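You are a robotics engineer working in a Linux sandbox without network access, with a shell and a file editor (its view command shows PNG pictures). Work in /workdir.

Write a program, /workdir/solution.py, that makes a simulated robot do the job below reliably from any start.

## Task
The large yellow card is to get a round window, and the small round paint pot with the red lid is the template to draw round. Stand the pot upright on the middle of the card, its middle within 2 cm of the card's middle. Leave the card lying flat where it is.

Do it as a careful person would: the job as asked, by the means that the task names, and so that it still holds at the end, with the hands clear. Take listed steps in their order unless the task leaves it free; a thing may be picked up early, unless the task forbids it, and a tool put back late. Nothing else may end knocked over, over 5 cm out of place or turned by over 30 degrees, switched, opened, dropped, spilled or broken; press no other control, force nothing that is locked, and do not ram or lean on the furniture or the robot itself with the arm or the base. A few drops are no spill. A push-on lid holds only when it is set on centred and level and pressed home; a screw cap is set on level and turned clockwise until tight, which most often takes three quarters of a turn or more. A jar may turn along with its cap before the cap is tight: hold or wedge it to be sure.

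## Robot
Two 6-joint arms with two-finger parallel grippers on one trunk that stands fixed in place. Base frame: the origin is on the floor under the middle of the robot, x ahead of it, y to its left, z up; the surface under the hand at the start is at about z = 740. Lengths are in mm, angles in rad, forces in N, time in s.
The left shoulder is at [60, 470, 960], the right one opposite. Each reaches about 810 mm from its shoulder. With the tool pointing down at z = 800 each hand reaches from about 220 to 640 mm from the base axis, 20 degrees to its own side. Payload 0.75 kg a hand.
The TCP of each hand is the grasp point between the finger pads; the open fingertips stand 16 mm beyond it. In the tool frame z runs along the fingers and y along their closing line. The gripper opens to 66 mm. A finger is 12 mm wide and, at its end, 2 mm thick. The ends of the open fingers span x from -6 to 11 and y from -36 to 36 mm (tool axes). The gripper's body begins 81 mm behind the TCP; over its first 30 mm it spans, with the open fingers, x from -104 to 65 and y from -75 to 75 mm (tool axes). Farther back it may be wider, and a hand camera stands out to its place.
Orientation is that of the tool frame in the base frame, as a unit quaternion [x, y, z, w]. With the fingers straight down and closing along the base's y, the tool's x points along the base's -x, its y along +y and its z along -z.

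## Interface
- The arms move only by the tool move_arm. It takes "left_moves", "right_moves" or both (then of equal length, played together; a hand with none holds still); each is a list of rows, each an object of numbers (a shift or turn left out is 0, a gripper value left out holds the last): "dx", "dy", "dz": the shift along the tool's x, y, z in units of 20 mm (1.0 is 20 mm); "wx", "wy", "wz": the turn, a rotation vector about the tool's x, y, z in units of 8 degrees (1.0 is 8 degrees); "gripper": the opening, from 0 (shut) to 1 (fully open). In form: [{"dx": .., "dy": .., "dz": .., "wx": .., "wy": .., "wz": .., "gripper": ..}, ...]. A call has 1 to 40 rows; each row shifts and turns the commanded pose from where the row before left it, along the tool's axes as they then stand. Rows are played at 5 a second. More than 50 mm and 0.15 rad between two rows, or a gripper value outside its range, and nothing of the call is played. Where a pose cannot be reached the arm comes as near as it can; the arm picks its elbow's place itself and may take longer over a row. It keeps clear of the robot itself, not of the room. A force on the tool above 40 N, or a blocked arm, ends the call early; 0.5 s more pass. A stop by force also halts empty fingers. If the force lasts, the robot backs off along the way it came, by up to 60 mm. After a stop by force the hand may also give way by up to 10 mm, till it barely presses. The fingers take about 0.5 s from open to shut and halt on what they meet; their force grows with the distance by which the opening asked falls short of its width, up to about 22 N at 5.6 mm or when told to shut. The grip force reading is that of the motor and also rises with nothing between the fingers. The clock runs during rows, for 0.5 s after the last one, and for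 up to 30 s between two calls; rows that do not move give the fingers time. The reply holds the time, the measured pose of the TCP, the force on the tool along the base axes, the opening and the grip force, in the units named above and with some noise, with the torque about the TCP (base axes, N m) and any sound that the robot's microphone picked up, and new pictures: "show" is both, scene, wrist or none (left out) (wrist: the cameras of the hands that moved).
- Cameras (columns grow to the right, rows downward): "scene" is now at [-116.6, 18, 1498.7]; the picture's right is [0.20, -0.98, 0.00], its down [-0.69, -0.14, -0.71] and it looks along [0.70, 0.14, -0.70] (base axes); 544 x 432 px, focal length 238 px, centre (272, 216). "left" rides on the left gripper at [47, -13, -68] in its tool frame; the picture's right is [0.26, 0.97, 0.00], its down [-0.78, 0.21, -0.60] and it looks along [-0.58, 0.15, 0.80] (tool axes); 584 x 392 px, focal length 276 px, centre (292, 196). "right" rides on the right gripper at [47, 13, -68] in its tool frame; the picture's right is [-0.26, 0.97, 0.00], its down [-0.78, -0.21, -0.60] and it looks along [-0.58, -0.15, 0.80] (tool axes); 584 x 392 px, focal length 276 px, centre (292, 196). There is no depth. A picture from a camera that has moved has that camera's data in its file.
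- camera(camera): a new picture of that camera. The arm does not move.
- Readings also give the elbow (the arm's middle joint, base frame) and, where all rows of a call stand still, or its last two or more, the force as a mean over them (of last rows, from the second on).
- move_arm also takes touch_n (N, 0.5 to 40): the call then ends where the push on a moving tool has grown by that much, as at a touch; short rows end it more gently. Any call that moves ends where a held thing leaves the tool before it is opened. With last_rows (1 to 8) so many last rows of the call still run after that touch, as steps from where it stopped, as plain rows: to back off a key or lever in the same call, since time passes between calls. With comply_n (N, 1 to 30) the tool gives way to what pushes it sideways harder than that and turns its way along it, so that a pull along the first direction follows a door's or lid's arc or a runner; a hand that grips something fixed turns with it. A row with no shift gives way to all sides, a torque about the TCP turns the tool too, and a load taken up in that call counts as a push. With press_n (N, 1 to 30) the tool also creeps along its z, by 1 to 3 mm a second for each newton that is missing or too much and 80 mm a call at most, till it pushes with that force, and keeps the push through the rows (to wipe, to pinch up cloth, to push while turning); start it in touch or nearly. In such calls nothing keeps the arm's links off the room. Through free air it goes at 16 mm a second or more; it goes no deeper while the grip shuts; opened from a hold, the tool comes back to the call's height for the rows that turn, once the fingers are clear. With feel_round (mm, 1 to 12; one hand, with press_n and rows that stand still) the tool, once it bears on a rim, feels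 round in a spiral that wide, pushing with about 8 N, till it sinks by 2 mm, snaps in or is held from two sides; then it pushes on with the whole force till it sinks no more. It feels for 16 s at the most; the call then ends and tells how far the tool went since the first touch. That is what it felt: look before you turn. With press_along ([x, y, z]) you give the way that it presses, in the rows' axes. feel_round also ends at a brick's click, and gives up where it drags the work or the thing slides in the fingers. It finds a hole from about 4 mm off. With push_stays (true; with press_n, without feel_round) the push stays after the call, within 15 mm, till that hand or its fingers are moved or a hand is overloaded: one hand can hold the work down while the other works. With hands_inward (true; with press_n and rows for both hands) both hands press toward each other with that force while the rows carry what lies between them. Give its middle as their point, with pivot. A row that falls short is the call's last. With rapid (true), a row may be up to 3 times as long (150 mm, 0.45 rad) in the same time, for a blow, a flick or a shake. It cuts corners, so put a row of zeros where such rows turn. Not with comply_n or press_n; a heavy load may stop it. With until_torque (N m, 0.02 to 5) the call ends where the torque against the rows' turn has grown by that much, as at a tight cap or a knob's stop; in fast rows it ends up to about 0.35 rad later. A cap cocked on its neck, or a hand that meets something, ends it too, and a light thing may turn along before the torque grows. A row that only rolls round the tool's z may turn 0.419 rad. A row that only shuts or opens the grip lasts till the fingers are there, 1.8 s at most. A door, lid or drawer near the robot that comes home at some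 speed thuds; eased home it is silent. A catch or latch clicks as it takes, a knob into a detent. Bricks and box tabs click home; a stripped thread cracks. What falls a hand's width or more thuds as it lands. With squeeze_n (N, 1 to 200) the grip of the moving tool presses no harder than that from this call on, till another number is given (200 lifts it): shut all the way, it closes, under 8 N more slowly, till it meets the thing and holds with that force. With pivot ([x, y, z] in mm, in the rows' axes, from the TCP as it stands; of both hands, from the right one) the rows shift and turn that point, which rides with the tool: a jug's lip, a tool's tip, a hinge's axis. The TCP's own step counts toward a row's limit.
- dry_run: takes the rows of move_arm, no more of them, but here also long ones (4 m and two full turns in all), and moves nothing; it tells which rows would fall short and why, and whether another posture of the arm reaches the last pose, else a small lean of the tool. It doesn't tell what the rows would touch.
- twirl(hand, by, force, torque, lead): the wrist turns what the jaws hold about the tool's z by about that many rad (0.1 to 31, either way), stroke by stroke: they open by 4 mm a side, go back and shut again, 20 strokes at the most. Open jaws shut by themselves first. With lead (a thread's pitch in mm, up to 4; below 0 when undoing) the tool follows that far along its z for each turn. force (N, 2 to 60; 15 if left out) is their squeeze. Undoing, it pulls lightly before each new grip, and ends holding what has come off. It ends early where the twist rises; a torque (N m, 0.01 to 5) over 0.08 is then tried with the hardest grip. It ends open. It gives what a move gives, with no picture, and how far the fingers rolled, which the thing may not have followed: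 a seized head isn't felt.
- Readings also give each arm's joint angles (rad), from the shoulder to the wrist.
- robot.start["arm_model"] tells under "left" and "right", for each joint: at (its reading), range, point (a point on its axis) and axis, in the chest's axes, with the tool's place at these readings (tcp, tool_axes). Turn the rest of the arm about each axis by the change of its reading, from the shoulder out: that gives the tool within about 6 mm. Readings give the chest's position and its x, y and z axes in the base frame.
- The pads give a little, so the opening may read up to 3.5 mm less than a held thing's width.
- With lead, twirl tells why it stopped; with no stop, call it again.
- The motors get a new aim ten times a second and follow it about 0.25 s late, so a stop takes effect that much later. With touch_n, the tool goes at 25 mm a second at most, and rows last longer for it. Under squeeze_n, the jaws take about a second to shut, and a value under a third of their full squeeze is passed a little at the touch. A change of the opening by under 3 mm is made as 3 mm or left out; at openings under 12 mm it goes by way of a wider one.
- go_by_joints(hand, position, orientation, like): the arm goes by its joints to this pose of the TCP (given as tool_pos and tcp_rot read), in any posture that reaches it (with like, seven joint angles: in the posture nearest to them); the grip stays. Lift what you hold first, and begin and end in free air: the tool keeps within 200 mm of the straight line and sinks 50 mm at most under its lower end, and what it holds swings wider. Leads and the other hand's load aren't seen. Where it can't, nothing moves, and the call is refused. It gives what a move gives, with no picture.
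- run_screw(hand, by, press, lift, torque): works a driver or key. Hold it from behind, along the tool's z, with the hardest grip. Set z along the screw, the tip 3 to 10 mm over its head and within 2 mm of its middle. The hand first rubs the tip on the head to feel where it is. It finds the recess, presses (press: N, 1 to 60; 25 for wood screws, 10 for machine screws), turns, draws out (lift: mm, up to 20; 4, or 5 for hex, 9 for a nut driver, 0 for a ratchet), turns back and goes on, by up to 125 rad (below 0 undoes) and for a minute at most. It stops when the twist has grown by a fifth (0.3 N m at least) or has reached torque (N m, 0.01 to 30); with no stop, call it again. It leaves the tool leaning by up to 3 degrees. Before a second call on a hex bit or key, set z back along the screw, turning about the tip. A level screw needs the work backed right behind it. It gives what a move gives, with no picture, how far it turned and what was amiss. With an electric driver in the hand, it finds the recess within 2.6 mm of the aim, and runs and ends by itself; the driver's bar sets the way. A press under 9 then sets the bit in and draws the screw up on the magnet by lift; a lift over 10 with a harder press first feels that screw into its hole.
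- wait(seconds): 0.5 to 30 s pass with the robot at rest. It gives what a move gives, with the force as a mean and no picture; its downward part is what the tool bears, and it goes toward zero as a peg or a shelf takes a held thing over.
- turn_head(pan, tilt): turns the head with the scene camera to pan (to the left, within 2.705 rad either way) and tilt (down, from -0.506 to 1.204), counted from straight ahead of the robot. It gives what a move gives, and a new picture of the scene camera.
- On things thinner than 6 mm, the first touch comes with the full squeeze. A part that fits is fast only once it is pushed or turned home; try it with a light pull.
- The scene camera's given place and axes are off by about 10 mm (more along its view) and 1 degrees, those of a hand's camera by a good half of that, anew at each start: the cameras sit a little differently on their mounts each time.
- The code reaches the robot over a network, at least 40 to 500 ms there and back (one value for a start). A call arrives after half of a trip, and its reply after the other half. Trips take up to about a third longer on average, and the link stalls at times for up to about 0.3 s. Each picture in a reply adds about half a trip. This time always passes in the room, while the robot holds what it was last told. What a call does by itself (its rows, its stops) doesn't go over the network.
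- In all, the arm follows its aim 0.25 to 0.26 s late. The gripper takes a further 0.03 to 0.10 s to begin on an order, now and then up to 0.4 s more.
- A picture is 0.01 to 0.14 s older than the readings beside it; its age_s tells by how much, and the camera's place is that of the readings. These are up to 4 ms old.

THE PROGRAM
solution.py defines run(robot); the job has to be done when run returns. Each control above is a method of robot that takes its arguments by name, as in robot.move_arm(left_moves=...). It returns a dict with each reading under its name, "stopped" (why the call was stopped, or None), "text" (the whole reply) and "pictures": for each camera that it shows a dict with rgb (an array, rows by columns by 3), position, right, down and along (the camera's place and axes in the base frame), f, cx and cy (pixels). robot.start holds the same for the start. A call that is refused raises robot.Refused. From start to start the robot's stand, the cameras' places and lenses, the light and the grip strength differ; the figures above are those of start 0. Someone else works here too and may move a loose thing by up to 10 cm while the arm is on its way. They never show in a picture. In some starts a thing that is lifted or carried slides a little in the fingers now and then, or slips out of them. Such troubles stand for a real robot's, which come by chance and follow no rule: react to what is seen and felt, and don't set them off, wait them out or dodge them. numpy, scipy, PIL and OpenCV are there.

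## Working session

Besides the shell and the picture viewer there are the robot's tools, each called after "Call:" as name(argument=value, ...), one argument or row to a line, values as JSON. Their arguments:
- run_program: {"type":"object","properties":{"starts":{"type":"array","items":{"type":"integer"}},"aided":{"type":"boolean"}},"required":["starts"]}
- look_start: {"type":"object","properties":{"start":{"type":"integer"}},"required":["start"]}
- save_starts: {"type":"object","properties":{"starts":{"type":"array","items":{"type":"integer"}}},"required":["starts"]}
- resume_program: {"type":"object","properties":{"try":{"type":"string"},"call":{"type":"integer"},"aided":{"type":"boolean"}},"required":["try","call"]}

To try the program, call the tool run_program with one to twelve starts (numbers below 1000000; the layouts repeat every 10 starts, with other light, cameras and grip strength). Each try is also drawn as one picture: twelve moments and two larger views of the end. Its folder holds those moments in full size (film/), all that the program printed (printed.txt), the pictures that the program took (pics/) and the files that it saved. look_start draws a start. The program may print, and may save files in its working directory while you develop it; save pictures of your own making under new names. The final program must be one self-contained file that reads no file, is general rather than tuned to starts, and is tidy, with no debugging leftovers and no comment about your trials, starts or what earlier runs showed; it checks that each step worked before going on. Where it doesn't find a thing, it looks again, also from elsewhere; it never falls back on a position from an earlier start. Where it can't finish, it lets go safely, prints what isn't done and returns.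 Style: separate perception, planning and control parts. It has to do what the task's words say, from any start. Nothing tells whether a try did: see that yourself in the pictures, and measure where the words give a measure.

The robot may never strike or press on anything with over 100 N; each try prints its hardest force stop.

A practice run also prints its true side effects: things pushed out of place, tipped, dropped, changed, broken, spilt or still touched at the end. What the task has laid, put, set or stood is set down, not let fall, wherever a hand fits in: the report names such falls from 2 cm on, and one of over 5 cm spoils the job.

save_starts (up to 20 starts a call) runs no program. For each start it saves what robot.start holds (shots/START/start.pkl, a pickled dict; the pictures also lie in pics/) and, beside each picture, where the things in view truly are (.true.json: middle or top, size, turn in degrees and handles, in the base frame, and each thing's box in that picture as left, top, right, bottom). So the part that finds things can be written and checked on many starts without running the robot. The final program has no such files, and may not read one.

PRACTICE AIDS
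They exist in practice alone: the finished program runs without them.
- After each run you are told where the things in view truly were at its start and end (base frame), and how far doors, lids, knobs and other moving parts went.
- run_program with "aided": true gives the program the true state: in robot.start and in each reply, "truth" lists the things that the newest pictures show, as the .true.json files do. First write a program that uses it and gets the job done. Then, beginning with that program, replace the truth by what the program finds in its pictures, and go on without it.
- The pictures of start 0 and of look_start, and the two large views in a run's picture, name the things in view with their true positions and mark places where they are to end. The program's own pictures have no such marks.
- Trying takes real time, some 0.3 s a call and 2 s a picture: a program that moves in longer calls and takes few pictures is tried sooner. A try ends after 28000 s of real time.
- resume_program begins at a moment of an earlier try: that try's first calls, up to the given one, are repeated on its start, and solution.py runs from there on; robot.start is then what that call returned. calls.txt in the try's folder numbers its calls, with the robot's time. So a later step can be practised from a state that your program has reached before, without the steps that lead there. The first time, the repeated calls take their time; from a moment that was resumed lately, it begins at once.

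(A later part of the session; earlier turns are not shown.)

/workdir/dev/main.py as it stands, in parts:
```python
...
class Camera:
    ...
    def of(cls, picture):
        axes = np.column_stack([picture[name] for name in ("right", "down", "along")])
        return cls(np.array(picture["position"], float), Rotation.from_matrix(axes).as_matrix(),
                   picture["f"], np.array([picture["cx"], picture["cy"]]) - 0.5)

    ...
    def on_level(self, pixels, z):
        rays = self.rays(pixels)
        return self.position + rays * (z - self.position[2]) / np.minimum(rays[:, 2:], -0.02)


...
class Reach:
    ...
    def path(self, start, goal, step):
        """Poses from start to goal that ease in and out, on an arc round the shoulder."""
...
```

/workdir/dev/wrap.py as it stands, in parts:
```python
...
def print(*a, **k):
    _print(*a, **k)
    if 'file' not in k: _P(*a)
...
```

```bash
cd /workdir && cp dev/main.py solution.py; head -50 runs/015_start888004/trace.txt | cut -c1-200; python3 dev/t7.py 015_start888004:5 015_start888004:8 015_start888004:18
```

```text
   #1 move_arm t=2.5 l [302.5, 369.2, 1026.8] F [10.8, -6.5, 2.7] w 66.0 
   #2 move_arm t=5.8 r [299.3, -368.6, 1025.8] F [9.9, 5.6, 4.6] w 66.0 
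   #3 turn_head t=7.1 l [301.5, 370.4, 1026.5] F [9.5, -5.7, 0.2] w 66.0 
find_pot [374.4  16.2 776. ] truth ([380.0, 10.0, 776.0], 0)
find_card [587.6 152.1 740. ] [199.4 149.7] truth ([380.0, 10.0, 776.0], 0)
   #4 move_arm t=11.0 l [329.0, 86.2, 908.3] F [-6.6, 10.8, 0.9] w 66.0 
   #5 move_arm t=11.9 l [329.2, 85.7, 908.5] F [-6.4, 9.2, 0.9] w 66.0 
calibrate_mount [-7.2 -5.2 -3. ] truth ([380.0, 10.0, 776.0], 0)
sight_pot [-24.8   2.5 159.4] base [377.5   2.  779.4] skew [ 4.8 -5.9 -2. ] truth ([380.0, 10.0, 776.0], 0)
find_pot [374.5  16.4 776. ] truth ([380.0, 10.0, 776.0], 0)
   #7 move_arm t=15.4 l [364.4, 30.5, 837.1] F [-8.3, 11.3, 4.8] w 66.0 
   #8 move_arm t=16.3 l [364.7, 30.1, 836.7] F [-8.4, 11.3, 3.4] w 66.0 
sight_pot NONE truth ([380.0, 10.0, 776.0], 0)
Setback: the pot isn't before the fingers any more.
   #9 move_arm t=18.9 l [364.0, 32.9, 860.0] F [1.2, 0.7, -9.6] w 66.0 
   #10 move_arm t=19.8 l [363.5, 33.3, 870.0] F [0.2, 0.0, -8.6] w 66.0 
   #11 move_arm t=20.9 l [363.7, 33.1, 870.5] F [1.6, -1.2, -8.9] w 66.0 
   #12 move_arm t=25.2 l [299.6, 366.1, 1026.2] F [11.7, -6.5, 1.6] w 66.0 
   #13 turn_head t=26.3 l [299.5, 366.8, 1026.2] F [10.2, -6.0, 2.0] w 66.0 
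find_pot [374.5  16.2 776. ] truth ([380.0, 10.0, 776.0], 0)
find_card [587.6 152.1 740. ] [199.4 149.9] truth ([380.0, 10.0, 776.0], 0)
   #14 move_arm t=30.3 l [331.0, 85.0, 908.5] F [-7.6, 11.3, 1.2] w 66.0 
   #15 move_arm t=31.2 l [330.6, 84.4, 908.3] F [-6.5, 10.6, 1.2] w 66.0 
sight_pot [-23.6   2.4 160.4] base [376.4   3.3 775.6] skew [ 5.  -4.5 -2.1] truth ([380.0, 10.0, 776.0], 0)
find_pot [374.5  16.4 776. ] truth ([380.0, 10.0, 776.0], 0)
   #17 move_arm t=34.6 l [364.5, 29.9, 834.3] F [-9.2, 11.4, 4.1] w 66.0 
   #18 move_arm t=35.5 l [364.7, 29.6, 834.4] F [-8.4, 11.3, 4.1] w 66.0 
sight_pot NONE truth ([380.0, 10.0, 776.0], 0)
Setback: the pot isn't before the fingers any more.
   #19 move_arm t=38.1 l [364.4, 33.3, 856.9] F [-0.1, 0.4, -9.4] w 66.0 
   #20 move_arm t=39.0 l [364.3, 33.7, 870.0] F [0.4, 0.0, -8.9] w 66.0 
   #21 move_arm t=40.1 l [364.2, 33.5, 871.1] F [1.2, -1.6, -8.4] w 66.0 
   #22 move_arm t=44.5 l [299.1, 367.2, 1028.2] F [11.3, -5.9, 1.8] w 66.0 
   #23 turn_head t=45.6 l [298.8, 367.4, 1028.1] F [11.2, -5.5, 2.0] w 66.0 
find_pot [374.5  16.2 776. ] truth ([380.0, 10.0, 776.0], 0)
find_card [587.6 152.1 740. ] [199.4 149.8] truth ([380.0, 10.0, 776.0], 0)
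   #24 move_arm t=49.6 l [329.2, 86.5, 907.1] F [-7.2, 12.0, 0.6] w 66.0 
   #25 move_arm t=50.5 l [329.3, 86.2, 907.1] F [-7.4, 10.5, 1.2] w 66.0 
sight_pot [-26.1   2.1 157.2] base [376.4   2.6 779.8] skew [ 5.1 -5.6 -2.1] truth ([380.0, 10.0, 776.0], 0)
find_pot [374.5  16.4 776. ] truth ([380.0, 10.0, 776.0], 0)
   #27 move_arm t=53.7 l [363.2, 31.7, 836.6] F [-7.9, 11.1, 4.6] w 66.0 
   #28 move_arm t=54.6 l [363.4, 31.3, 836.5] F [-8.6, 12.0, 3.7] w 66.0 
sight_pot NONE truth ([380.0, 10.0, 776.0], 0)
Setback: the pot isn't before the fingers any more.
   #29 move_arm t=57.1 l [362.1, 35.0, 856.7] F [0.3, -0.1, -9.3] w 66.0 
   #30 move_arm t=58.0 l [362.5, 34.3, 869.7] F [1.4, 0.3, -9.9] w 66.0 
   #31 move_arm t=59.1 l [362.5, 34.3, 870.5] F [1.2, -0.6, -9.8] w 66.0 
   #32 move_arm t=63.4 l [299.4, 367.8, 1025.6] F [10.2, -4.7, -0.7] w 66.0 
   #33 turn_head t=64.7 l [299.2, 368.1, 1025.6] F [9.6, -4.2, -0.3] w 66.0 
find_pot [374.5  16.2 776. ] truth ([380.0, 10.0, 776.0], 0)
015_start888004:5 66.0 [(array([-24.8,   2.5, 159.4]), array([-0.9, -7.7, 56.8]))]
015_start888004:8 66.0 []
015_start888004:18 66.0 [(array([-126.9,   19.4,  149.3]), array([23. , -0.1, 52.5]))]
```

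View /workdir/dev/z.png

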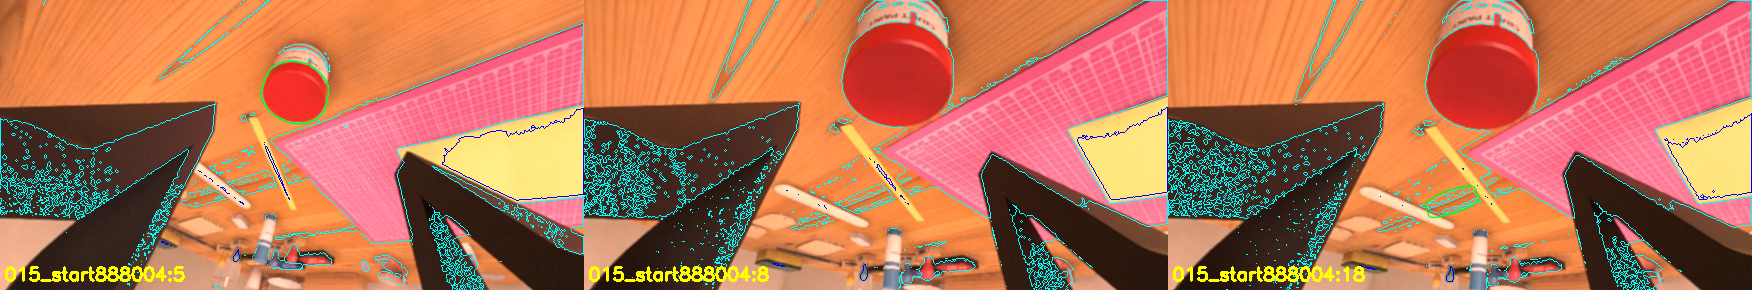

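```bash
cd /workdir && ls shots | tr '\n' ' '; ls shots/0 shots/0/pics; python3 - <<'E'
import cv2,numpy as np
ims=[cv2.resize(cv2.imread(f'runs/015_start888004/pics/{n}.png'),(584,392)) for n in('000_scene','000_left','000_right')]
cv2.imwrite('dev/z.png',np.hstack(ims))
E
```

```text
0 1 10 11 12 13 14 15 16 17 18 19 2 3 4 5 6 7 8 9 shots/0:
pics
start.pkl

shots/0/pics:
000_left.json
000_left.png
000_left.true.json
000_right.json
000_right.png
000_right.true.json
000_scene.json
000_scene.png
000_scene.true.json
```

View /workdir/dev/z.png

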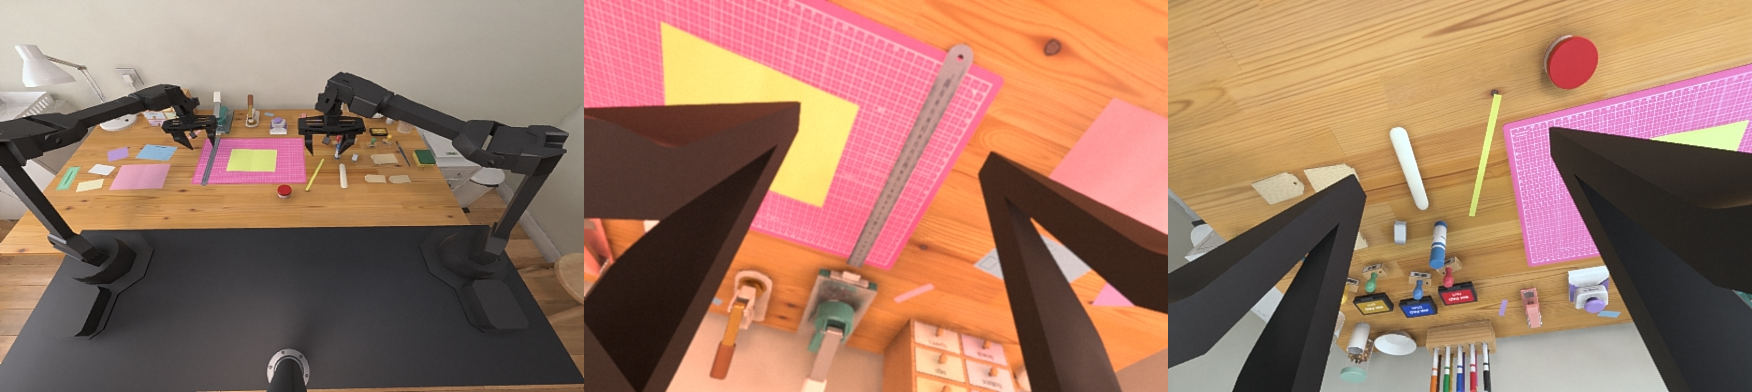

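Call:
save_starts(
  starts=[5000,5001,5002,5003,5004,5005,5006,5007,5008,5009,5010,5011,5012,5013,5014,5015,5016,5017,5018,5019],
)

```text
shots/5000: start.pkl, pics/000_scene.true.json, pics/000_right.true.json, pics/000_left.true.json
shots/5001: start.pkl, pics/000_scene.true.json, pics/000_right.true.json, pics/000_left.true.json
shots/5002: start.pkl, pics/000_scene.true.json, pics/000_right.true.json, pics/000_left.true.json
shots/5003: start.pkl, pics/000_scene.true.json, pics/000_right.true.json, pics/000_left.true.json
shots/5004: start.pkl, pics/000_scene.true.json, pics/000_right.true.json, pics/000_left.true.json
shots/5005: start.pkl, pics/000_scene.true.json, pics/000_right.true.json, pics/000_left.true.json
shots/5006: start.pkl, pics/000_scene.true.json, pics/000_right.true.json, pics/000_left.true.json
shots/5007: start.pkl, pics/000_scene.true.json, pics/000_right.true.json, pics/000_left.true.json
shots/5008: start.pkl, pics/000_scene.true.json, pics/000_right.true.json, pics/000_left.true.json
shots/5009: start.pkl, pics/000_scene.true.json, pics/000_right.true.json, pics/000_left.true.json
shots/5010: start.pkl, pics/000_scene.true.json, pics/000_right.true.json, pics/000_left.true.json
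shots/5011: start.pkl, pics/000_scene.true.json, pics/000_right.true.json, pics/000_left.true.json
shots/5012: start.pkl, pics/000_scene.true.json, pics/000_right.true.json, pics/000_left.true.json
shots/5013: start.pkl, pics/000_scene.true.json, pics/000_right.true.json, pics/000_left.true.json
shots/5014: start.pkl, pics/000_scene.true.json, pics/000_right.true.json, pics/000_left.true.json
shots/5015: start.pkl, pics/000_scene.true.json, pics/000_right.true.json, pics/000_left.true.json
shots/5016: start.pkl, pics/000_scene.true.json, pics/000_right.true.json, pics/000_left.true.json
shots/5017: start.pkl, pics/000_scene.true.json, pics/000_right.true.json, pics/000_left.true.json
shots/5018: start.pkl, pics/000_scene.true.json, pics/000_right.true.json, pics/000_left.true.json
shots/5019: start.pkl, pics/000_scene.true.json, pics/000_right.true.json, pics/000_left.true.json
```

Call:
save_starts(
  starts=[5020,5021,5022,5023,5024,5025,5026,5027,5028,5029,5030,5031,5032,5033,5034,5035,5036,5037,5038,5039],
)

```text
shots/5020: start.pkl, pics/000_scene.true.json, pics/000_right.true.json, pics/000_left.true.json
shots/5021: start.pkl, pics/000_scene.true.json, pics/000_right.true.json, pics/000_left.true.json
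shots/5022: start.pkl, pics/000_scene.true.json, pics/000_right.true.json, pics/000_left.true.json
shots/5023: start.pkl, pics/000_scene.true.json, pics/000_right.true.json, pics/000_left.true.json
shots/5024: start.pkl, pics/000_scene.true.json, pics/000_right.true.json, pics/000_left.true.json
shots/5025: start.pkl, pics/000_scene.true.json, pics/000_right.true.json, pics/000_left.true.json
shots/5026: start.pkl, pics/000_scene.true.json, pics/000_right.true.json, pics/000_left.true.json
shots/5027: start.pkl, pics/000_scene.true.json, pics/000_right.true.json, pics/000_left.true.json
shots/5028: start.pkl, pics/000_scene.true.json, pics/000_right.true.json, pics/000_left.true.json
shots/5029: start.pkl, pics/000_scene.true.json, pics/000_right.true.json, pics/000_left.true.json
shots/5030: start.pkl, pics/000_scene.true.json, pics/000_right.true.json, pics/000_left.true.json
shots/5031: start.pkl, pics/000_scene.true.json, pics/000_right.true.json, pics/000_left.true.json
shots/5032: start.pkl, pics/000_scene.true.json, pics/000_right.true.json, pics/000_left.true.json
shots/5033: start.pkl, pics/000_scene.true.json, pics/000_right.true.json, pics/000_left.true.json
shots/5034: start.pkl, pics/000_scene.true.json, pics/000_right.true.json, pics/000_left.true.json
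shots/5035: start.pkl, pics/000_scene.true.json, pics/000_right.true.json, pics/000_left.true.json
shots/5036: start.pkl, pics/000_scene.true.json, pics/000_right.true.json, pics/000_left.true.json
shots/5037: start.pkl, pics/000_scene.true.json, pics/000_right.true.json, pics/000_left.true.json
shots/5038: start.pkl, pics/000_scene.true.json, pics/000_right.true.json, pics/000_left.true.json
shots/5039: start.pkl, pics/000_scene.true.json, pics/000_right.true.json, pics/000_left.true.json
```

Call:
save_starts(
  starts=[5040,5041,5042,5043,5044,5045,5046,5047,5048,5049,5050,5051,5052,5053,5054,5055,5056,5057,5058,5059],
)

```text
shots/5040: start.pkl, pics/000_scene.true.json, pics/000_right.true.json, pics/000_left.true.json
shots/5041: start.pkl, pics/000_scene.true.json, pics/000_right.true.json, pics/000_left.true.json
shots/5042: start.pkl, pics/000_scene.true.json, pics/000_right.true.json, pics/000_left.true.json
shots/5043: start.pkl, pics/000_scene.true.json, pics/000_right.true.json, pics/000_left.true.json
shots/5044: start.pkl, pics/000_scene.true.json, pics/000_right.true.json, pics/000_left.true.json
shots/5045: start.pkl, pics/000_scene.true.json, pics/000_right.true.json, pics/000_left.true.json
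shots/5046: start.pkl, pics/000_scene.true.json, pics/000_right.true.json, pics/000_left.true.json
shots/5047: start.pkl, pics/000_scene.true.json, pics/000_right.true.json, pics/000_left.true.json
shots/5048: start.pkl, pics/000_scene.true.json, pics/000_right.true.json, pics/000_left.true.json
shots/5049: start.pkl, pics/000_scene.true.json, pics/000_right.true.json, pics/000_left.true.json
shots/5050: start.pkl, pics/000_scene.true.json, pics/000_right.true.json, pics/000_left.true.json
shots/5051: start.pkl, pics/000_scene.true.json, pics/000_right.true.json, pics/000_left.true.json
shots/5052: start.pkl, pics/000_scene.true.json, pics/000_right.true.json, pics/000_left.true.json
shots/5053: start.pkl, pics/000_scene.true.json, pics/000_right.true.json, pics/000_left.true.json
shots/5054: start.pkl, pics/000_scene.true.json, pics/000_right.true.json, pics/000_left.true.json
shots/5055: start.pkl, pics/000_scene.true.json, pics/000_right.true.json, pics/000_left.true.json
shots/5056: start.pkl, pics/000_scene.true.json, pics/000_right.true.json, pics/000_left.true.json
shots/5057: start.pkl, pics/000_scene.true.json, pics/000_right.true.json, pics/000_left.true.json
shots/5058: start.pkl, pics/000_scene.true.json, pics/000_right.true.json, pics/000_left.true.json
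shots/5059: start.pkl, pics/000_scene.true.json, pics/000_right.true.json, pics/000_left.true.json
```

Call:
save_starts(
  starts=[5060,5061,5062,5063,5064,5065,5066,5067,5068,5069,5070,5071,5072,5073,5074,5075,5076,5077,5078,5079],
)

```text
shots/5060: start.pkl, pics/000_scene.true.json, pics/000_right.true.json, pics/000_left.true.json
shots/5061: start.pkl, pics/000_scene.true.json, pics/000_right.true.json, pics/000_left.true.json
shots/5062: start.pkl, pics/000_scene.true.json, pics/000_right.true.json, pics/000_left.true.json
shots/5063: start.pkl, pics/000_scene.true.json, pics/000_right.true.json, pics/000_left.true.json
shots/5064: start.pkl, pics/000_scene.true.json, pics/000_right.true.json, pics/000_left.true.json
shots/5065: start.pkl, pics/000_scene.true.json, pics/000_right.true.json, pics/000_left.true.json
shots/5066: start.pkl, pics/000_scene.true.json, pics/000_right.true.json, pics/000_left.true.json
shots/5067: start.pkl, pics/000_scene.true.json, pics/000_right.true.json, pics/000_left.true.json
shots/5068: start.pkl, pics/000_scene.true.json, pics/000_right.true.json, pics/000_left.true.json
shots/5069: start.pkl, pics/000_scene.true.json, pics/000_right.true.json, pics/000_left.true.json
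shots/5070: start.pkl, pics/000_scene.true.json, pics/000_right.true.json, pics/000_left.true.json
shots/5071: start.pkl, pics/000_scene.true.json, pics/000_right.true.json, pics/000_left.true.json
shots/5072: start.pkl, pics/000_scene.true.json, pics/000_right.true.json, pics/000_left.true.json
shots/5073: start.pkl, pics/000_scene.true.json, pics/000_right.true.json, pics/000_left.true.json
shots/5074: start.pkl, pics/000_scene.true.json, pics/000_right.true.json, pics/000_left.true.json
shots/5075: start.pkl, pics/000_scene.true.json, pics/000_right.true.json, pics/000_left.true.json
shots/5076: start.pkl, pics/000_scene.true.json, pics/000_right.true.json, pics/000_left.true.json
shots/5077: start.pkl, pics/000_scene.true.json, pics/000_right.true.json, pics/000_left.true.json
shots/5078: start.pkl, pics/000_scene.true.json, pics/000_right.true.json, pics/000_left.true.json
shots/5079: start.pkl, pics/000_scene.true.json, pics/000_right.true.json, pics/000_left.true.json
```

Call:
save_starts(
  starts=[5080,5081,5082,5083,5084,5085,5086,5087,5088,5089,5090,5091,5092,5093,5094,5095,5096,5097,5098,5099],
)

```text
shots/5080: start.pkl, pics/000_scene.true.json, pics/000_right.true.json, pics/000_left.true.json
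shots/5081: start.pkl, pics/000_scene.true.json, pics/000_right.true.json, pics/000_left.true.json
shots/5082: start.pkl, pics/000_scene.true.json, pics/000_right.true.json, pics/000_left.true.json
shots/5083: start.pkl, pics/000_scene.true.json, pics/000_right.true.json, pics/000_left.true.json
shots/5084: start.pkl, pics/000_scene.true.json, pics/000_right.true.json, pics/000_left.true.json
shots/5085: start.pkl, pics/000_scene.true.json, pics/000_right.true.json, pics/000_left.true.json
shots/5086: start.pkl, pics/000_scene.true.json, pics/000_right.true.json, pics/000_left.true.json
shots/5087: start.pkl, pics/000_scene.true.json, pics/000_right.true.json, pics/000_left.true.json
shots/5088: start.pkl, pics/000_scene.true.json, pics/000_right.true.json, pics/000_left.true.json
shots/5089: start.pkl, pics/000_scene.true.json, pics/000_right.true.json, pics/000_left.true.json
shots/5090: start.pkl, pics/000_scene.true.json, pics/000_right.true.json, pics/000_left.true.json
shots/5091: start.pkl, pics/000_scene.true.json, pics/000_right.true.json, pics/000_left.true.json
shots/5092: start.pkl, pics/000_scene.true.json, pics/000_right.true.json, pics/000_left.true.json
shots/5093: start.pkl, pics/000_scene.true.json, pics/000_right.true.json, pics/000_left.true.json
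shots/5094: start.pkl, pics/000_scene.true.json, pics/000_right.true.json, pics/000_left.true.json
shots/5095: start.pkl, pics/000_scene.true.json, pics/000_right.true.json, pics/000_left.true.json
shots/5096: start.pkl, pics/000_scene.true.json, pics/000_right.true.json, pics/000_left.true.json
shots/5097: start.pkl, pics/000_scene.true.json, pics/000_right.true.json, pics/000_left.true.json
shots/5098: start.pkl, pics/000_scene.true.json, pics/000_right.true.json, pics/000_left.true.json
shots/5099: start.pkl, pics/000_scene.true.json, pics/000_right.true.json, pics/000_left.true.json
```

```bash
cd /workdir && python3 - <<'E'
import cv2,numpy as np,glob
for cam in('left','scene'):
    ims=[]
    for s in range(5000,5100):
        im=cv2.resize(cv2.imread(f'shots/{s}/pics/000_{cam}.png'),(160,108),interpolation=cv2.INTER_AREA)
        cv2.putText(im,str(s),(2,12),0,0.4,(255,255,255),1);ims.append(im)
    cv2.imwrite(f'dev/sheet_{cam}.png',np.vstack([np.hstack(ims[r:r+10]) for r in range(0,100,10)]))
E
```

```text
(no output)
```

View /workdir/dev/sheet_left.png

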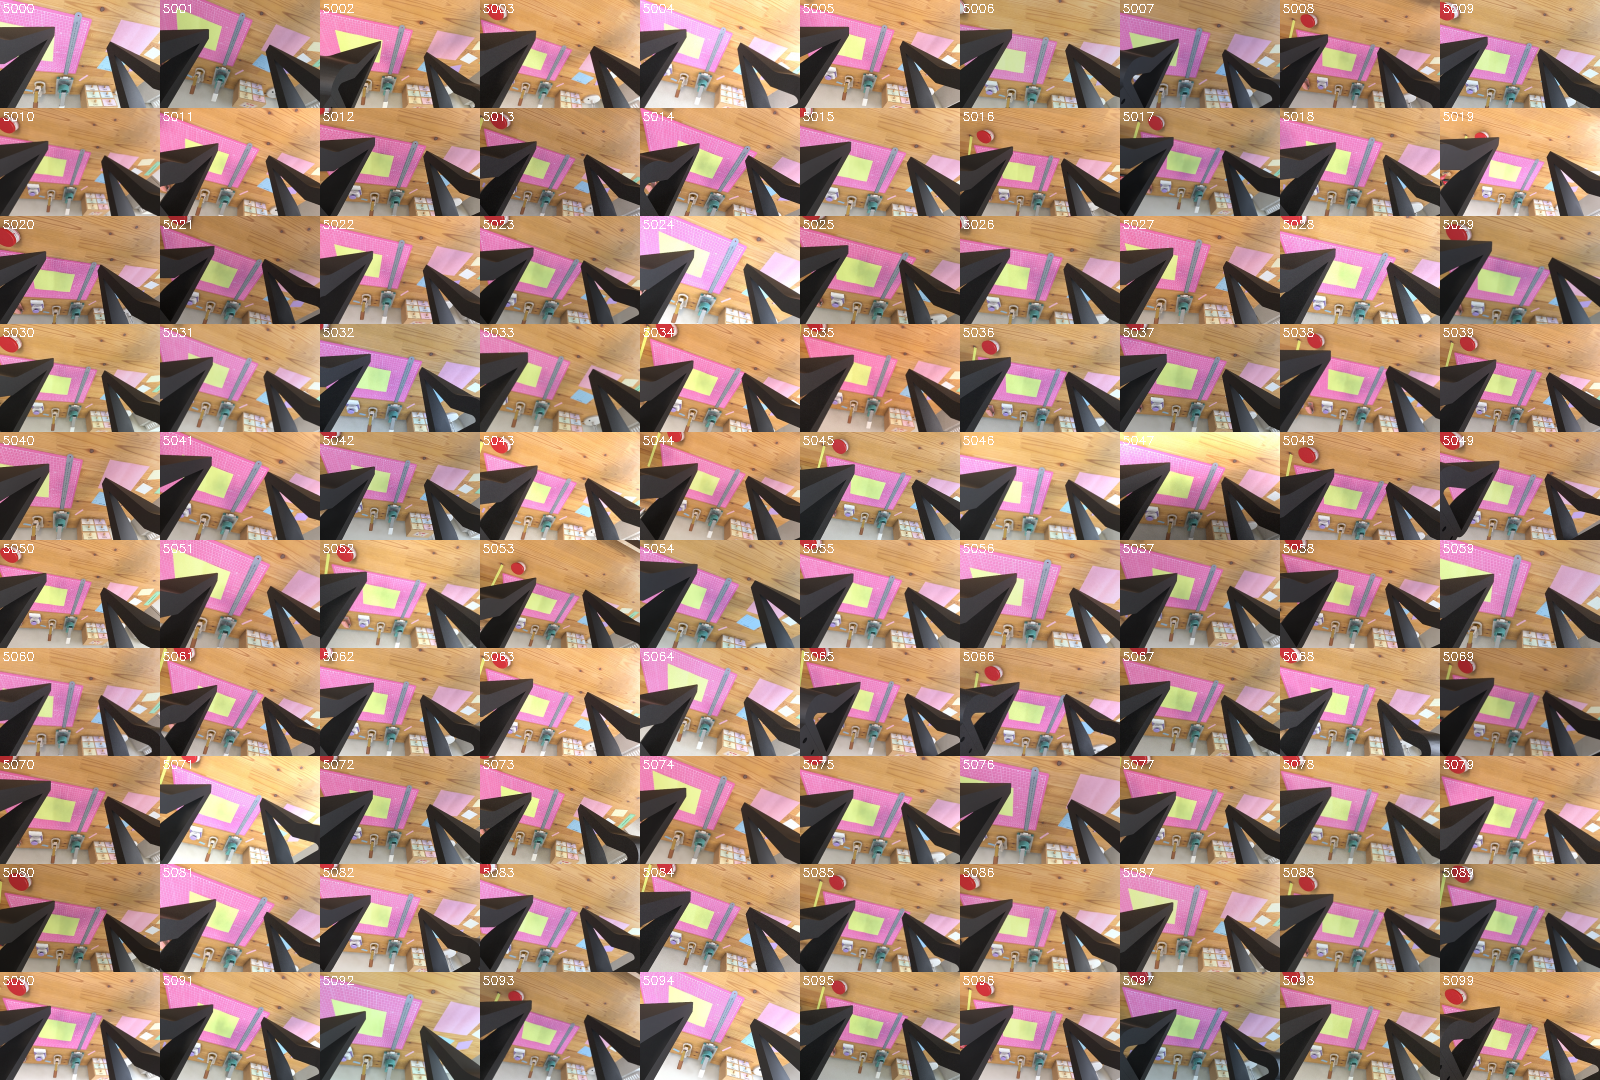

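View /workdir/dev/sheet_scene.png

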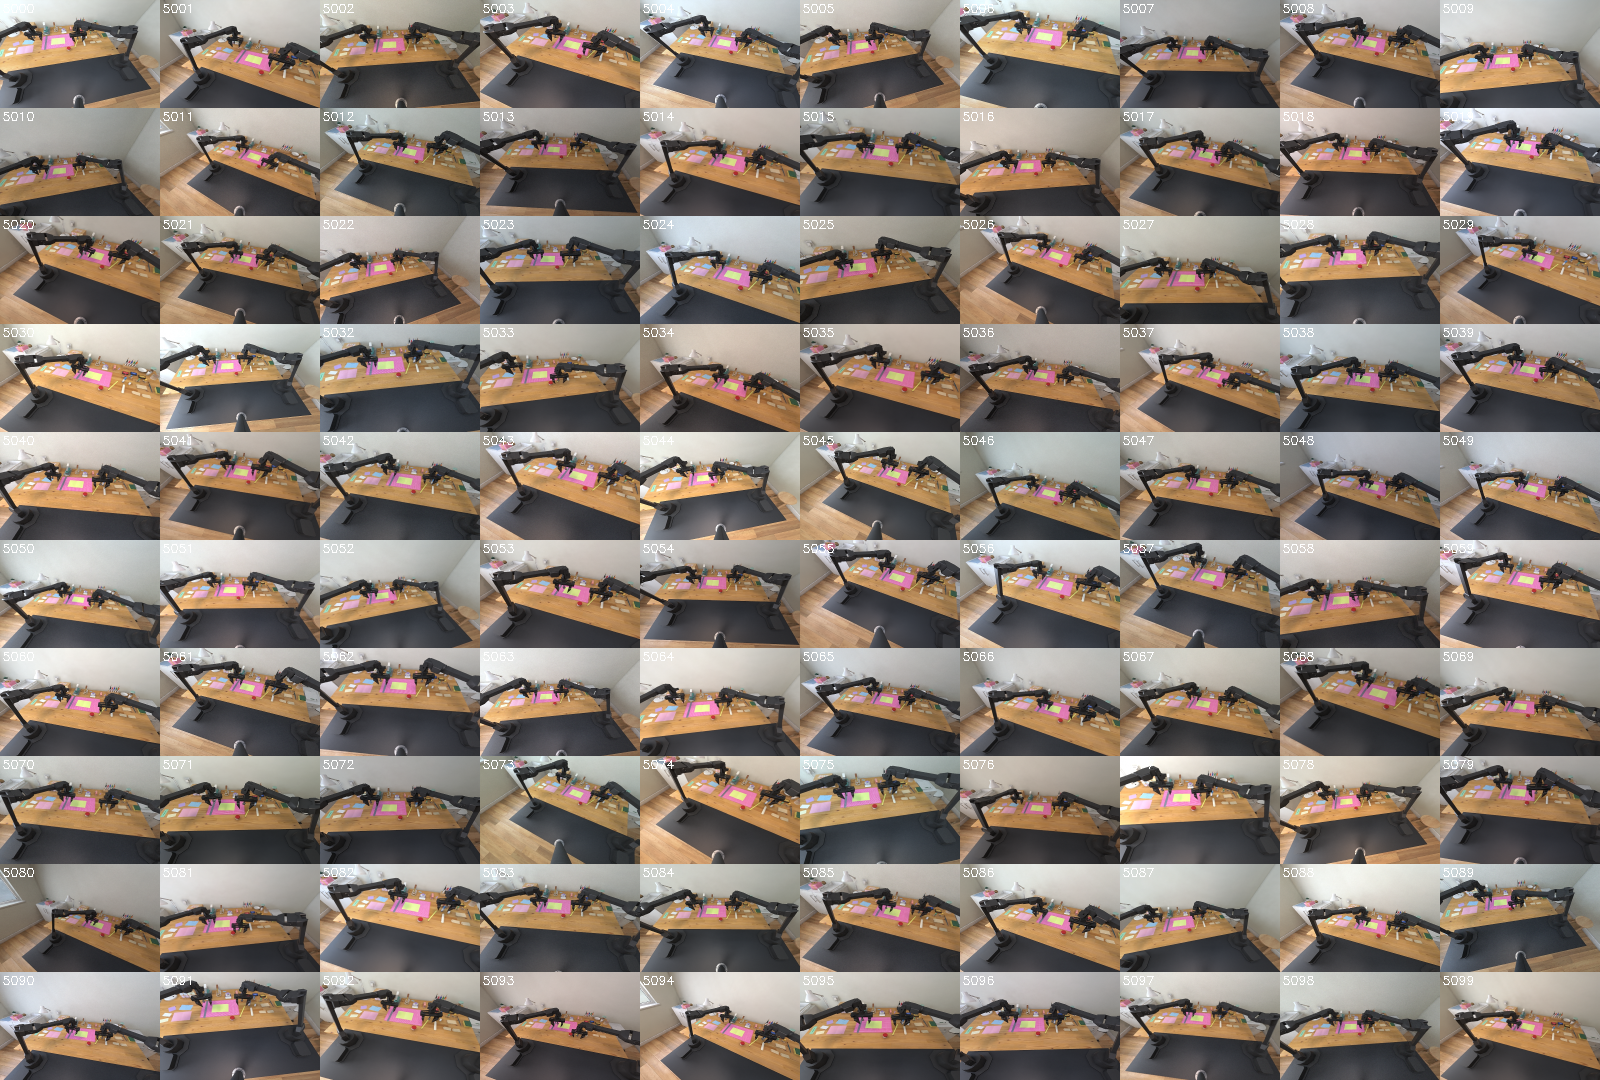

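```bash
cd /workdir && cat > dev/wb.py <<'E'
import sys,pickle,glob
sys.path.insert(0,'dev')
from main import *
np.set_printoptions(precision=3,suppress=True,linewidth=200)
def chroma(c): return np.stack([np.log(c[...,0]/c[...,1]),np.log(c[...,2]/c[...,1])],-1)
def mode(ch,start,bw,w=1):
    m=np.array(start,float)
    for _ in range(30):
        k=w*np.exp(-((ch-m)**2).sum(1)/(2*bw**2));m=k@ch/max(k.sum(),1e-30)
    return m
def load():
    D=[]
    for f in sorted(glob.glob('shots/*/start.pkl')):
        st=pickle.load(open(f,'rb'));D.append((f.split('/')[1],st))
    D.append(('888004',pickle.load(open('runs/015_start888004/log.pkl','rb'))[0][2]))
    return D
if __name__=='__main__':
    D=load()
    for cams in (('left','right'),('scene',)):
        R=[];N=[]
        for n,st in D:
            for cam in cams:
                p=st['pictures'][cam];im=cv2.resize(p['rgb'].astype(np.float32),None,fx=.25,fy=.25,interpolation=cv2.INTER_AREA)+1
                c=Camera.of(p);yy,xx=np.mgrid[:im.shape[0],:im.shape[1]];P=c.on_level(np.column_stack([xx.ravel()*4+1.5,yy.ravel()*4+1.5]),740)
                col=im.reshape(-1,3);ch=chroma(col);v=col.max(1);hi=np.percentile(v,80)
                bright=(v>0.55*hi);ok=bright&(v<250)
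                table=mode(ch[bright&(P[:,0]<950)&(P[:,0]>300)],[.3,-.5],.1);mat=mode(ch[bright],[.5,.3],.1)
                far=ok&(P[:,0]>1150)
                wall=mode(ch[far],[0,0],.08) if far.sum()>10 else np.full(2,np.nan)
                dark=mode(ch[~bright&(v>20)],[0,0],.08)
                allb=mode(ch[ok],[0,0],.08);allp=mode(ch[(v>20)&(v<250)],[0,0],.08)
                R.append([table,mat,wall,dark,allb,allp,[hi,far.sum()]]);N.append((n,cam))
        R=np.array(R);print(cams,len(R),'nan',np.isnan(R[:,2,0]).sum())
        good=R[:,6,0]<250
        for i,name in enumerate('table mat wall dark allb allp'.split()):
            print(name,'mean',np.nanmean(R[good,i],0),'sd',np.nanstd(R[good,i],0),'range',np.nanmin(R[:,i],0),np.nanmax(R[:,i],0),'| table-ref sd',np.nanstd((R[:,0]-R[:,i])[good],0),'mat-ref sd',np.nanstd((R[:,1]-R[:,i])[good],0))
        o=np.argsort(R[:,0,0]-R[:,0,1])
        for k in list(o[:5])+list(o[-6:]): print(N[k],R[k].ravel())
        print('bright',[(N[k],int(R[k,6,0])) for k in np.argsort(-R[:,6,0])[:8]],'dim',[(N[k],int(R[k,6,0])) for k in np.argsort(R[:,6,0])[:4]])
E
python3 dev/wb.py
```

```text
('left', 'right') 242 nan 7
table mean [ 0.265 -0.425] sd [0.032 0.036] range [ 0.053 -0.576] [ 0.518 -0.323] | table-ref sd [0. 0.] mat-ref sd [0.06  0.097]
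mat mean [0.497 0.334] sd [0.072 0.089] range [ 0.033 -0.38 ] [0.638 0.441] | table-ref sd [0.06  0.097] mat-ref sd [0. 0.]
wall mean [ 0.032 -0.047] sd [0.031 0.027] range [-0.077 -0.235] [0.344 0.039] | table-ref sd [0.013 0.027] mat-ref sd [0.063 0.058]
dark mean [0.05  0.004] sd [0.039 0.034] range [-0.082 -0.248] [0.452 0.11 ] | table-ref sd [0.019 0.029] mat-ref sd [0.065 0.084]
allb mean [ 0.03  -0.048] sd [0.03  0.026] range [-0.076 -0.228] [0.344 0.037] | table-ref sd [0.013 0.026] mat-ref sd [0.063 0.085]
allp mean [ 0.045 -0.015] sd [0.035 0.032] range [-0.077 -0.232] [0.421 0.079] | table-ref sd [0.016 0.027] mat-ref sd [0.063 0.083]
('5047', 'left') [  0.053  -0.396   0.481   0.343     nan     nan   0.077  -0.036  -0.002   0.037   0.072  -0.031 254.188   0.   ]
('5032', 'left') [  0.173  -0.323   0.452   0.441  -0.064   0.039  -0.061   0.11   -0.058   0.034  -0.055   0.079 210.75  305.   ]
('5097', 'left') [  0.163  -0.349   0.453   0.42   -0.077   0.011  -0.082   0.076  -0.076   0.012  -0.077   0.054 187.125 387.   ]
('5004', 'left') [  0.178  -0.35    0.325   0.309   0.025  -0.021   0.066   0.017   0.036  -0.022   0.054   0.001 255.    806.   ]
('5092', 'left') [  0.161  -0.372   0.389   0.348  -0.051  -0.038  -0.025   0.004  -0.05   -0.036  -0.032  -0.011 225.375 424.   ]
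('5091', 'right') [  0.334  -0.485   0.573   0.307   0.089  -0.082   0.101  -0.006   0.087  -0.094   0.097  -0.024 213.875 226.   ]
('5097', 'right') [  0.313  -0.521   0.562   0.292   0.059  -0.092   0.088  -0.06    0.05   -0.095   0.071  -0.076 181.5   293.   ]
('5040', 'right') [  0.348  -0.498   0.539   0.277   0.11   -0.095   0.15   -0.066   0.108  -0.105   0.133  -0.083 213.812 619.   ]
('5095', 'right') [  0.341  -0.537   0.626   0.291   0.086  -0.125   0.121  -0.096   0.083  -0.125   0.106  -0.108 193.375 685.   ]
('5070', 'right') [  0.416  -0.562   0.596   0.233   0.177  -0.148   0.216  -0.118   0.17   -0.161   0.201  -0.133 229.562 158.   ]
('888004', 'left') [  0.518  -0.576   0.638   0.172   0.344  -0.235   0.452  -0.248   0.344  -0.228   0.421  -0.232 255.25  232.   ]
bright [(('888004', 'left'), 255), (('5071', 'left'), 255), (('5055', 'right'), 255), (('5004', 'left'), 255), (('5024', 'left'), 254), (('5047', 'left'), 254), (('5043', 'left'), 253), (('15', 'left'), 253)] dim [(('5029', 'right'), 164), (('4', 'right'), 177), (('5069', 'left'), 178), (('3', 'left'), 179)]
('scene',) 121 nan 0
table mean [ 0.277 -0.445] sd [0.029 0.027] range [ 0.199 -0.511] [ 0.35  -0.375] | table-ref sd [0. 0.] mat-ref sd [0.018 0.016]
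mat mean [0.568 0.362] sd [0.039 0.024] range [0.448 0.295] [0.649 0.432] | table-ref sd [0.018 0.016] mat-ref sd [0. 0.]
wall mean [ 0.009 -0.028] sd [0.026 0.024] range [-0.059 -0.088] [0.072 0.032] | table-ref sd [0.008 0.008] mat-ref sd [0.024 0.012]
dark mean [-0.007  0.058] sd [0.031 0.026] range [-0.087 -0.009] [0.066 0.124] | table-ref sd [0.01 0.01] mat-ref sd [0.026 0.011]
allb mean [ 0.014 -0.031] sd [0.026 0.026] range [-0.056 -0.107] [0.077 0.03 ] | table-ref sd [0.009 0.009] mat-ref sd [0.025 0.013]
allp mean [0.006 0.008] sd [0.029 0.029] range [-0.078 -0.063] [0.075 0.088] | table-ref sd [0.007 0.014] mat-ref sd [0.024 0.019]
('5019', 'scene') [   0.236   -0.375    0.512    0.405   -0.017    0.028   -0.045    0.118   -0.012    0.03    -0.033    0.088  217.125 2272.   ]
('5089', 'scene') [   0.213   -0.399    0.505    0.389   -0.044    0.      -0.069    0.084   -0.04    -0.004   -0.054    0.04   179.913 2776.   ]
('5032', 'scene') [   0.217   -0.396    0.51     0.395   -0.039    0.009   -0.076    0.103   -0.038    0.009   -0.064    0.074  191.35  2487.   ]
('5004', 'scene') [   0.224   -0.392    0.475    0.38    -0.035    0.015   -0.05     0.106   -0.027    0.011   -0.039    0.063  218.125 2795.   ]
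('5075', 'scene') [   0.199   -0.418    0.476    0.376   -0.059   -0.009   -0.087    0.076   -0.056   -0.013   -0.078    0.051  195.812 2193.   ]
('18', 'scene') [   0.327   -0.488    0.622    0.351    0.045   -0.059    0.047    0.022    0.054   -0.069    0.051   -0.024  176.312 3221.   ]
('5076', 'scene') [   0.323   -0.494    0.624    0.327    0.049   -0.069    0.039    0.017    0.052   -0.07     0.049   -0.039  183.375 4985.   ]
('5035', 'scene') [   0.331   -0.487    0.629    0.339    0.056   -0.058    0.043    0.033    0.06    -0.059    0.054   -0.018  187.625 3821.   ]
('5099', 'scene') [   0.318   -0.502    0.606    0.324    0.042   -0.068    0.03     0.022    0.046   -0.071    0.043   -0.045  201.25  5322.   ]
('5074', 'scene') [   0.315   -0.511    0.588    0.295    0.057   -0.088    0.041   -0.003    0.075   -0.107    0.05    -0.034  212.812 1728.   ]
('5034', 'scene') [   0.35    -0.509    0.649    0.317    0.072   -0.08     0.066    0.004    0.077   -0.085    0.075   -0.063  202.562 5583.   ]
bright [(('5031', 'scene'), 232), (('5030', 'scene'), 230), (('5044', 'scene'), 230), (('5077', 'scene'), 229), (('5064', 'scene'), 227), (('5088', 'scene'), 226), (('5060', 'scene'), 226), (('5051', 'scene'), 222)] dim [(('5013', 'scene'), 157), (('5080', 'scene'), 168), (('5068', 'scene'), 169), (('5023', 'scene'), 169)]
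```

```bash
cd /workdir && cat > dev/wb2.py <<'E'
import sys,pickle,glob
sys.path.insert(0,'dev')
from wb import *
def est(rgb,p,bw=.08):
    col=cv2.resize(rgb.astype(np.float32),None,fx=.25,fy=.25,interpolation=cv2.INTER_AREA).reshape(-1,3)+1
    v=col.max(1);return mode(chroma(col),[0,0],bw,(v**p)*(v<250))
logs=[(f,pickle.load(open(f,'rb'))) for f in sorted(glob.glob('runs/00[7-9]*/log.pkl')+glob.glob('runs/015*/log.pkl'))]
D=load()
for p in(0,1,2,3):
    d=[]
    for f,log in logs:
        e=[est(r['pictures']['left']['rgb'],p) for n,k,r in log if 'left' in (r.get('pictures') or {})]
        d+=list(np.array(e[1:])-e[0])
    d=np.array(d);print(p,'later-start mean',d.mean(0),'sd',d.std(0),'range',d.min(0),d.max(0),'888004',e[0],e[1],e[2])
    E=np.array([est(st['pictures'][c]['rgb'],p) for n,st in D for c in('left','right')]);print('   hands',np.median(E,0),E.std(0),E.min(0),E.max(0))
    E=np.array([est(st['pictures'][c]['rgb'],p) for n,st in D for c in('scene',)]);print('   head',np.median(E,0),E.std(0),E.min(0),E.max(0))
E
python3 dev/wb2.py
```

```text
0 later-start mean [-0.002 -0.008] sd [0.036 0.029] range [-0.368 -0.059] [0.052 0.315] 888004 [ 0.421 -0.232] [ 0.382 -0.214] [ 0.352 -0.217]
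   hands [ 0.048 -0.016] [0.042 0.034] [-0.077 -0.232] [0.421 0.079]
   head [0.008 0.003] [0.029 0.029] [-0.078 -0.063] [0.075 0.088]
1 later-start mean [-0.015 -0.003] sd [0.011 0.012] range [-0.047 -0.051] [0.01  0.022] 888004 [ 0.373 -0.213] [ 0.334 -0.213] [ 0.326 -0.213]
   hands [ 0.038 -0.03 ] [0.038 0.032] [-0.081 -0.213] [0.373 0.067]
   head [ 0.01  -0.017] [0.027 0.027] [-0.067 -0.075] [0.075 0.057]
2 later-start mean [-0.016  0.006] sd [0.008 0.01 ] range [-0.032 -0.033] [0.004 0.029] 888004 [ 0.353 -0.219] [ 0.325 -0.213] [ 0.322 -0.213]
   hands [ 0.031 -0.037] [0.037 0.03 ] [-0.084 -0.219] [0.353 0.047]
   head [ 0.01  -0.023] [0.027 0.026] [-0.061 -0.087] [0.074 0.04 ]
3 later-start mean [-0.015  0.01 ] sd [0.008 0.009] range [-0.03  -0.022] [0.004 0.035] 888004 [ 0.347 -0.224] [ 0.322 -0.213] [ 0.32  -0.212]
   hands [ 0.027 -0.039] [0.037 0.03 ] [-0.088 -0.224] [0.347 0.043]
   head [ 0.01  -0.024] [0.026 0.025] [-0.059 -0.092] [0.073 0.038]
```

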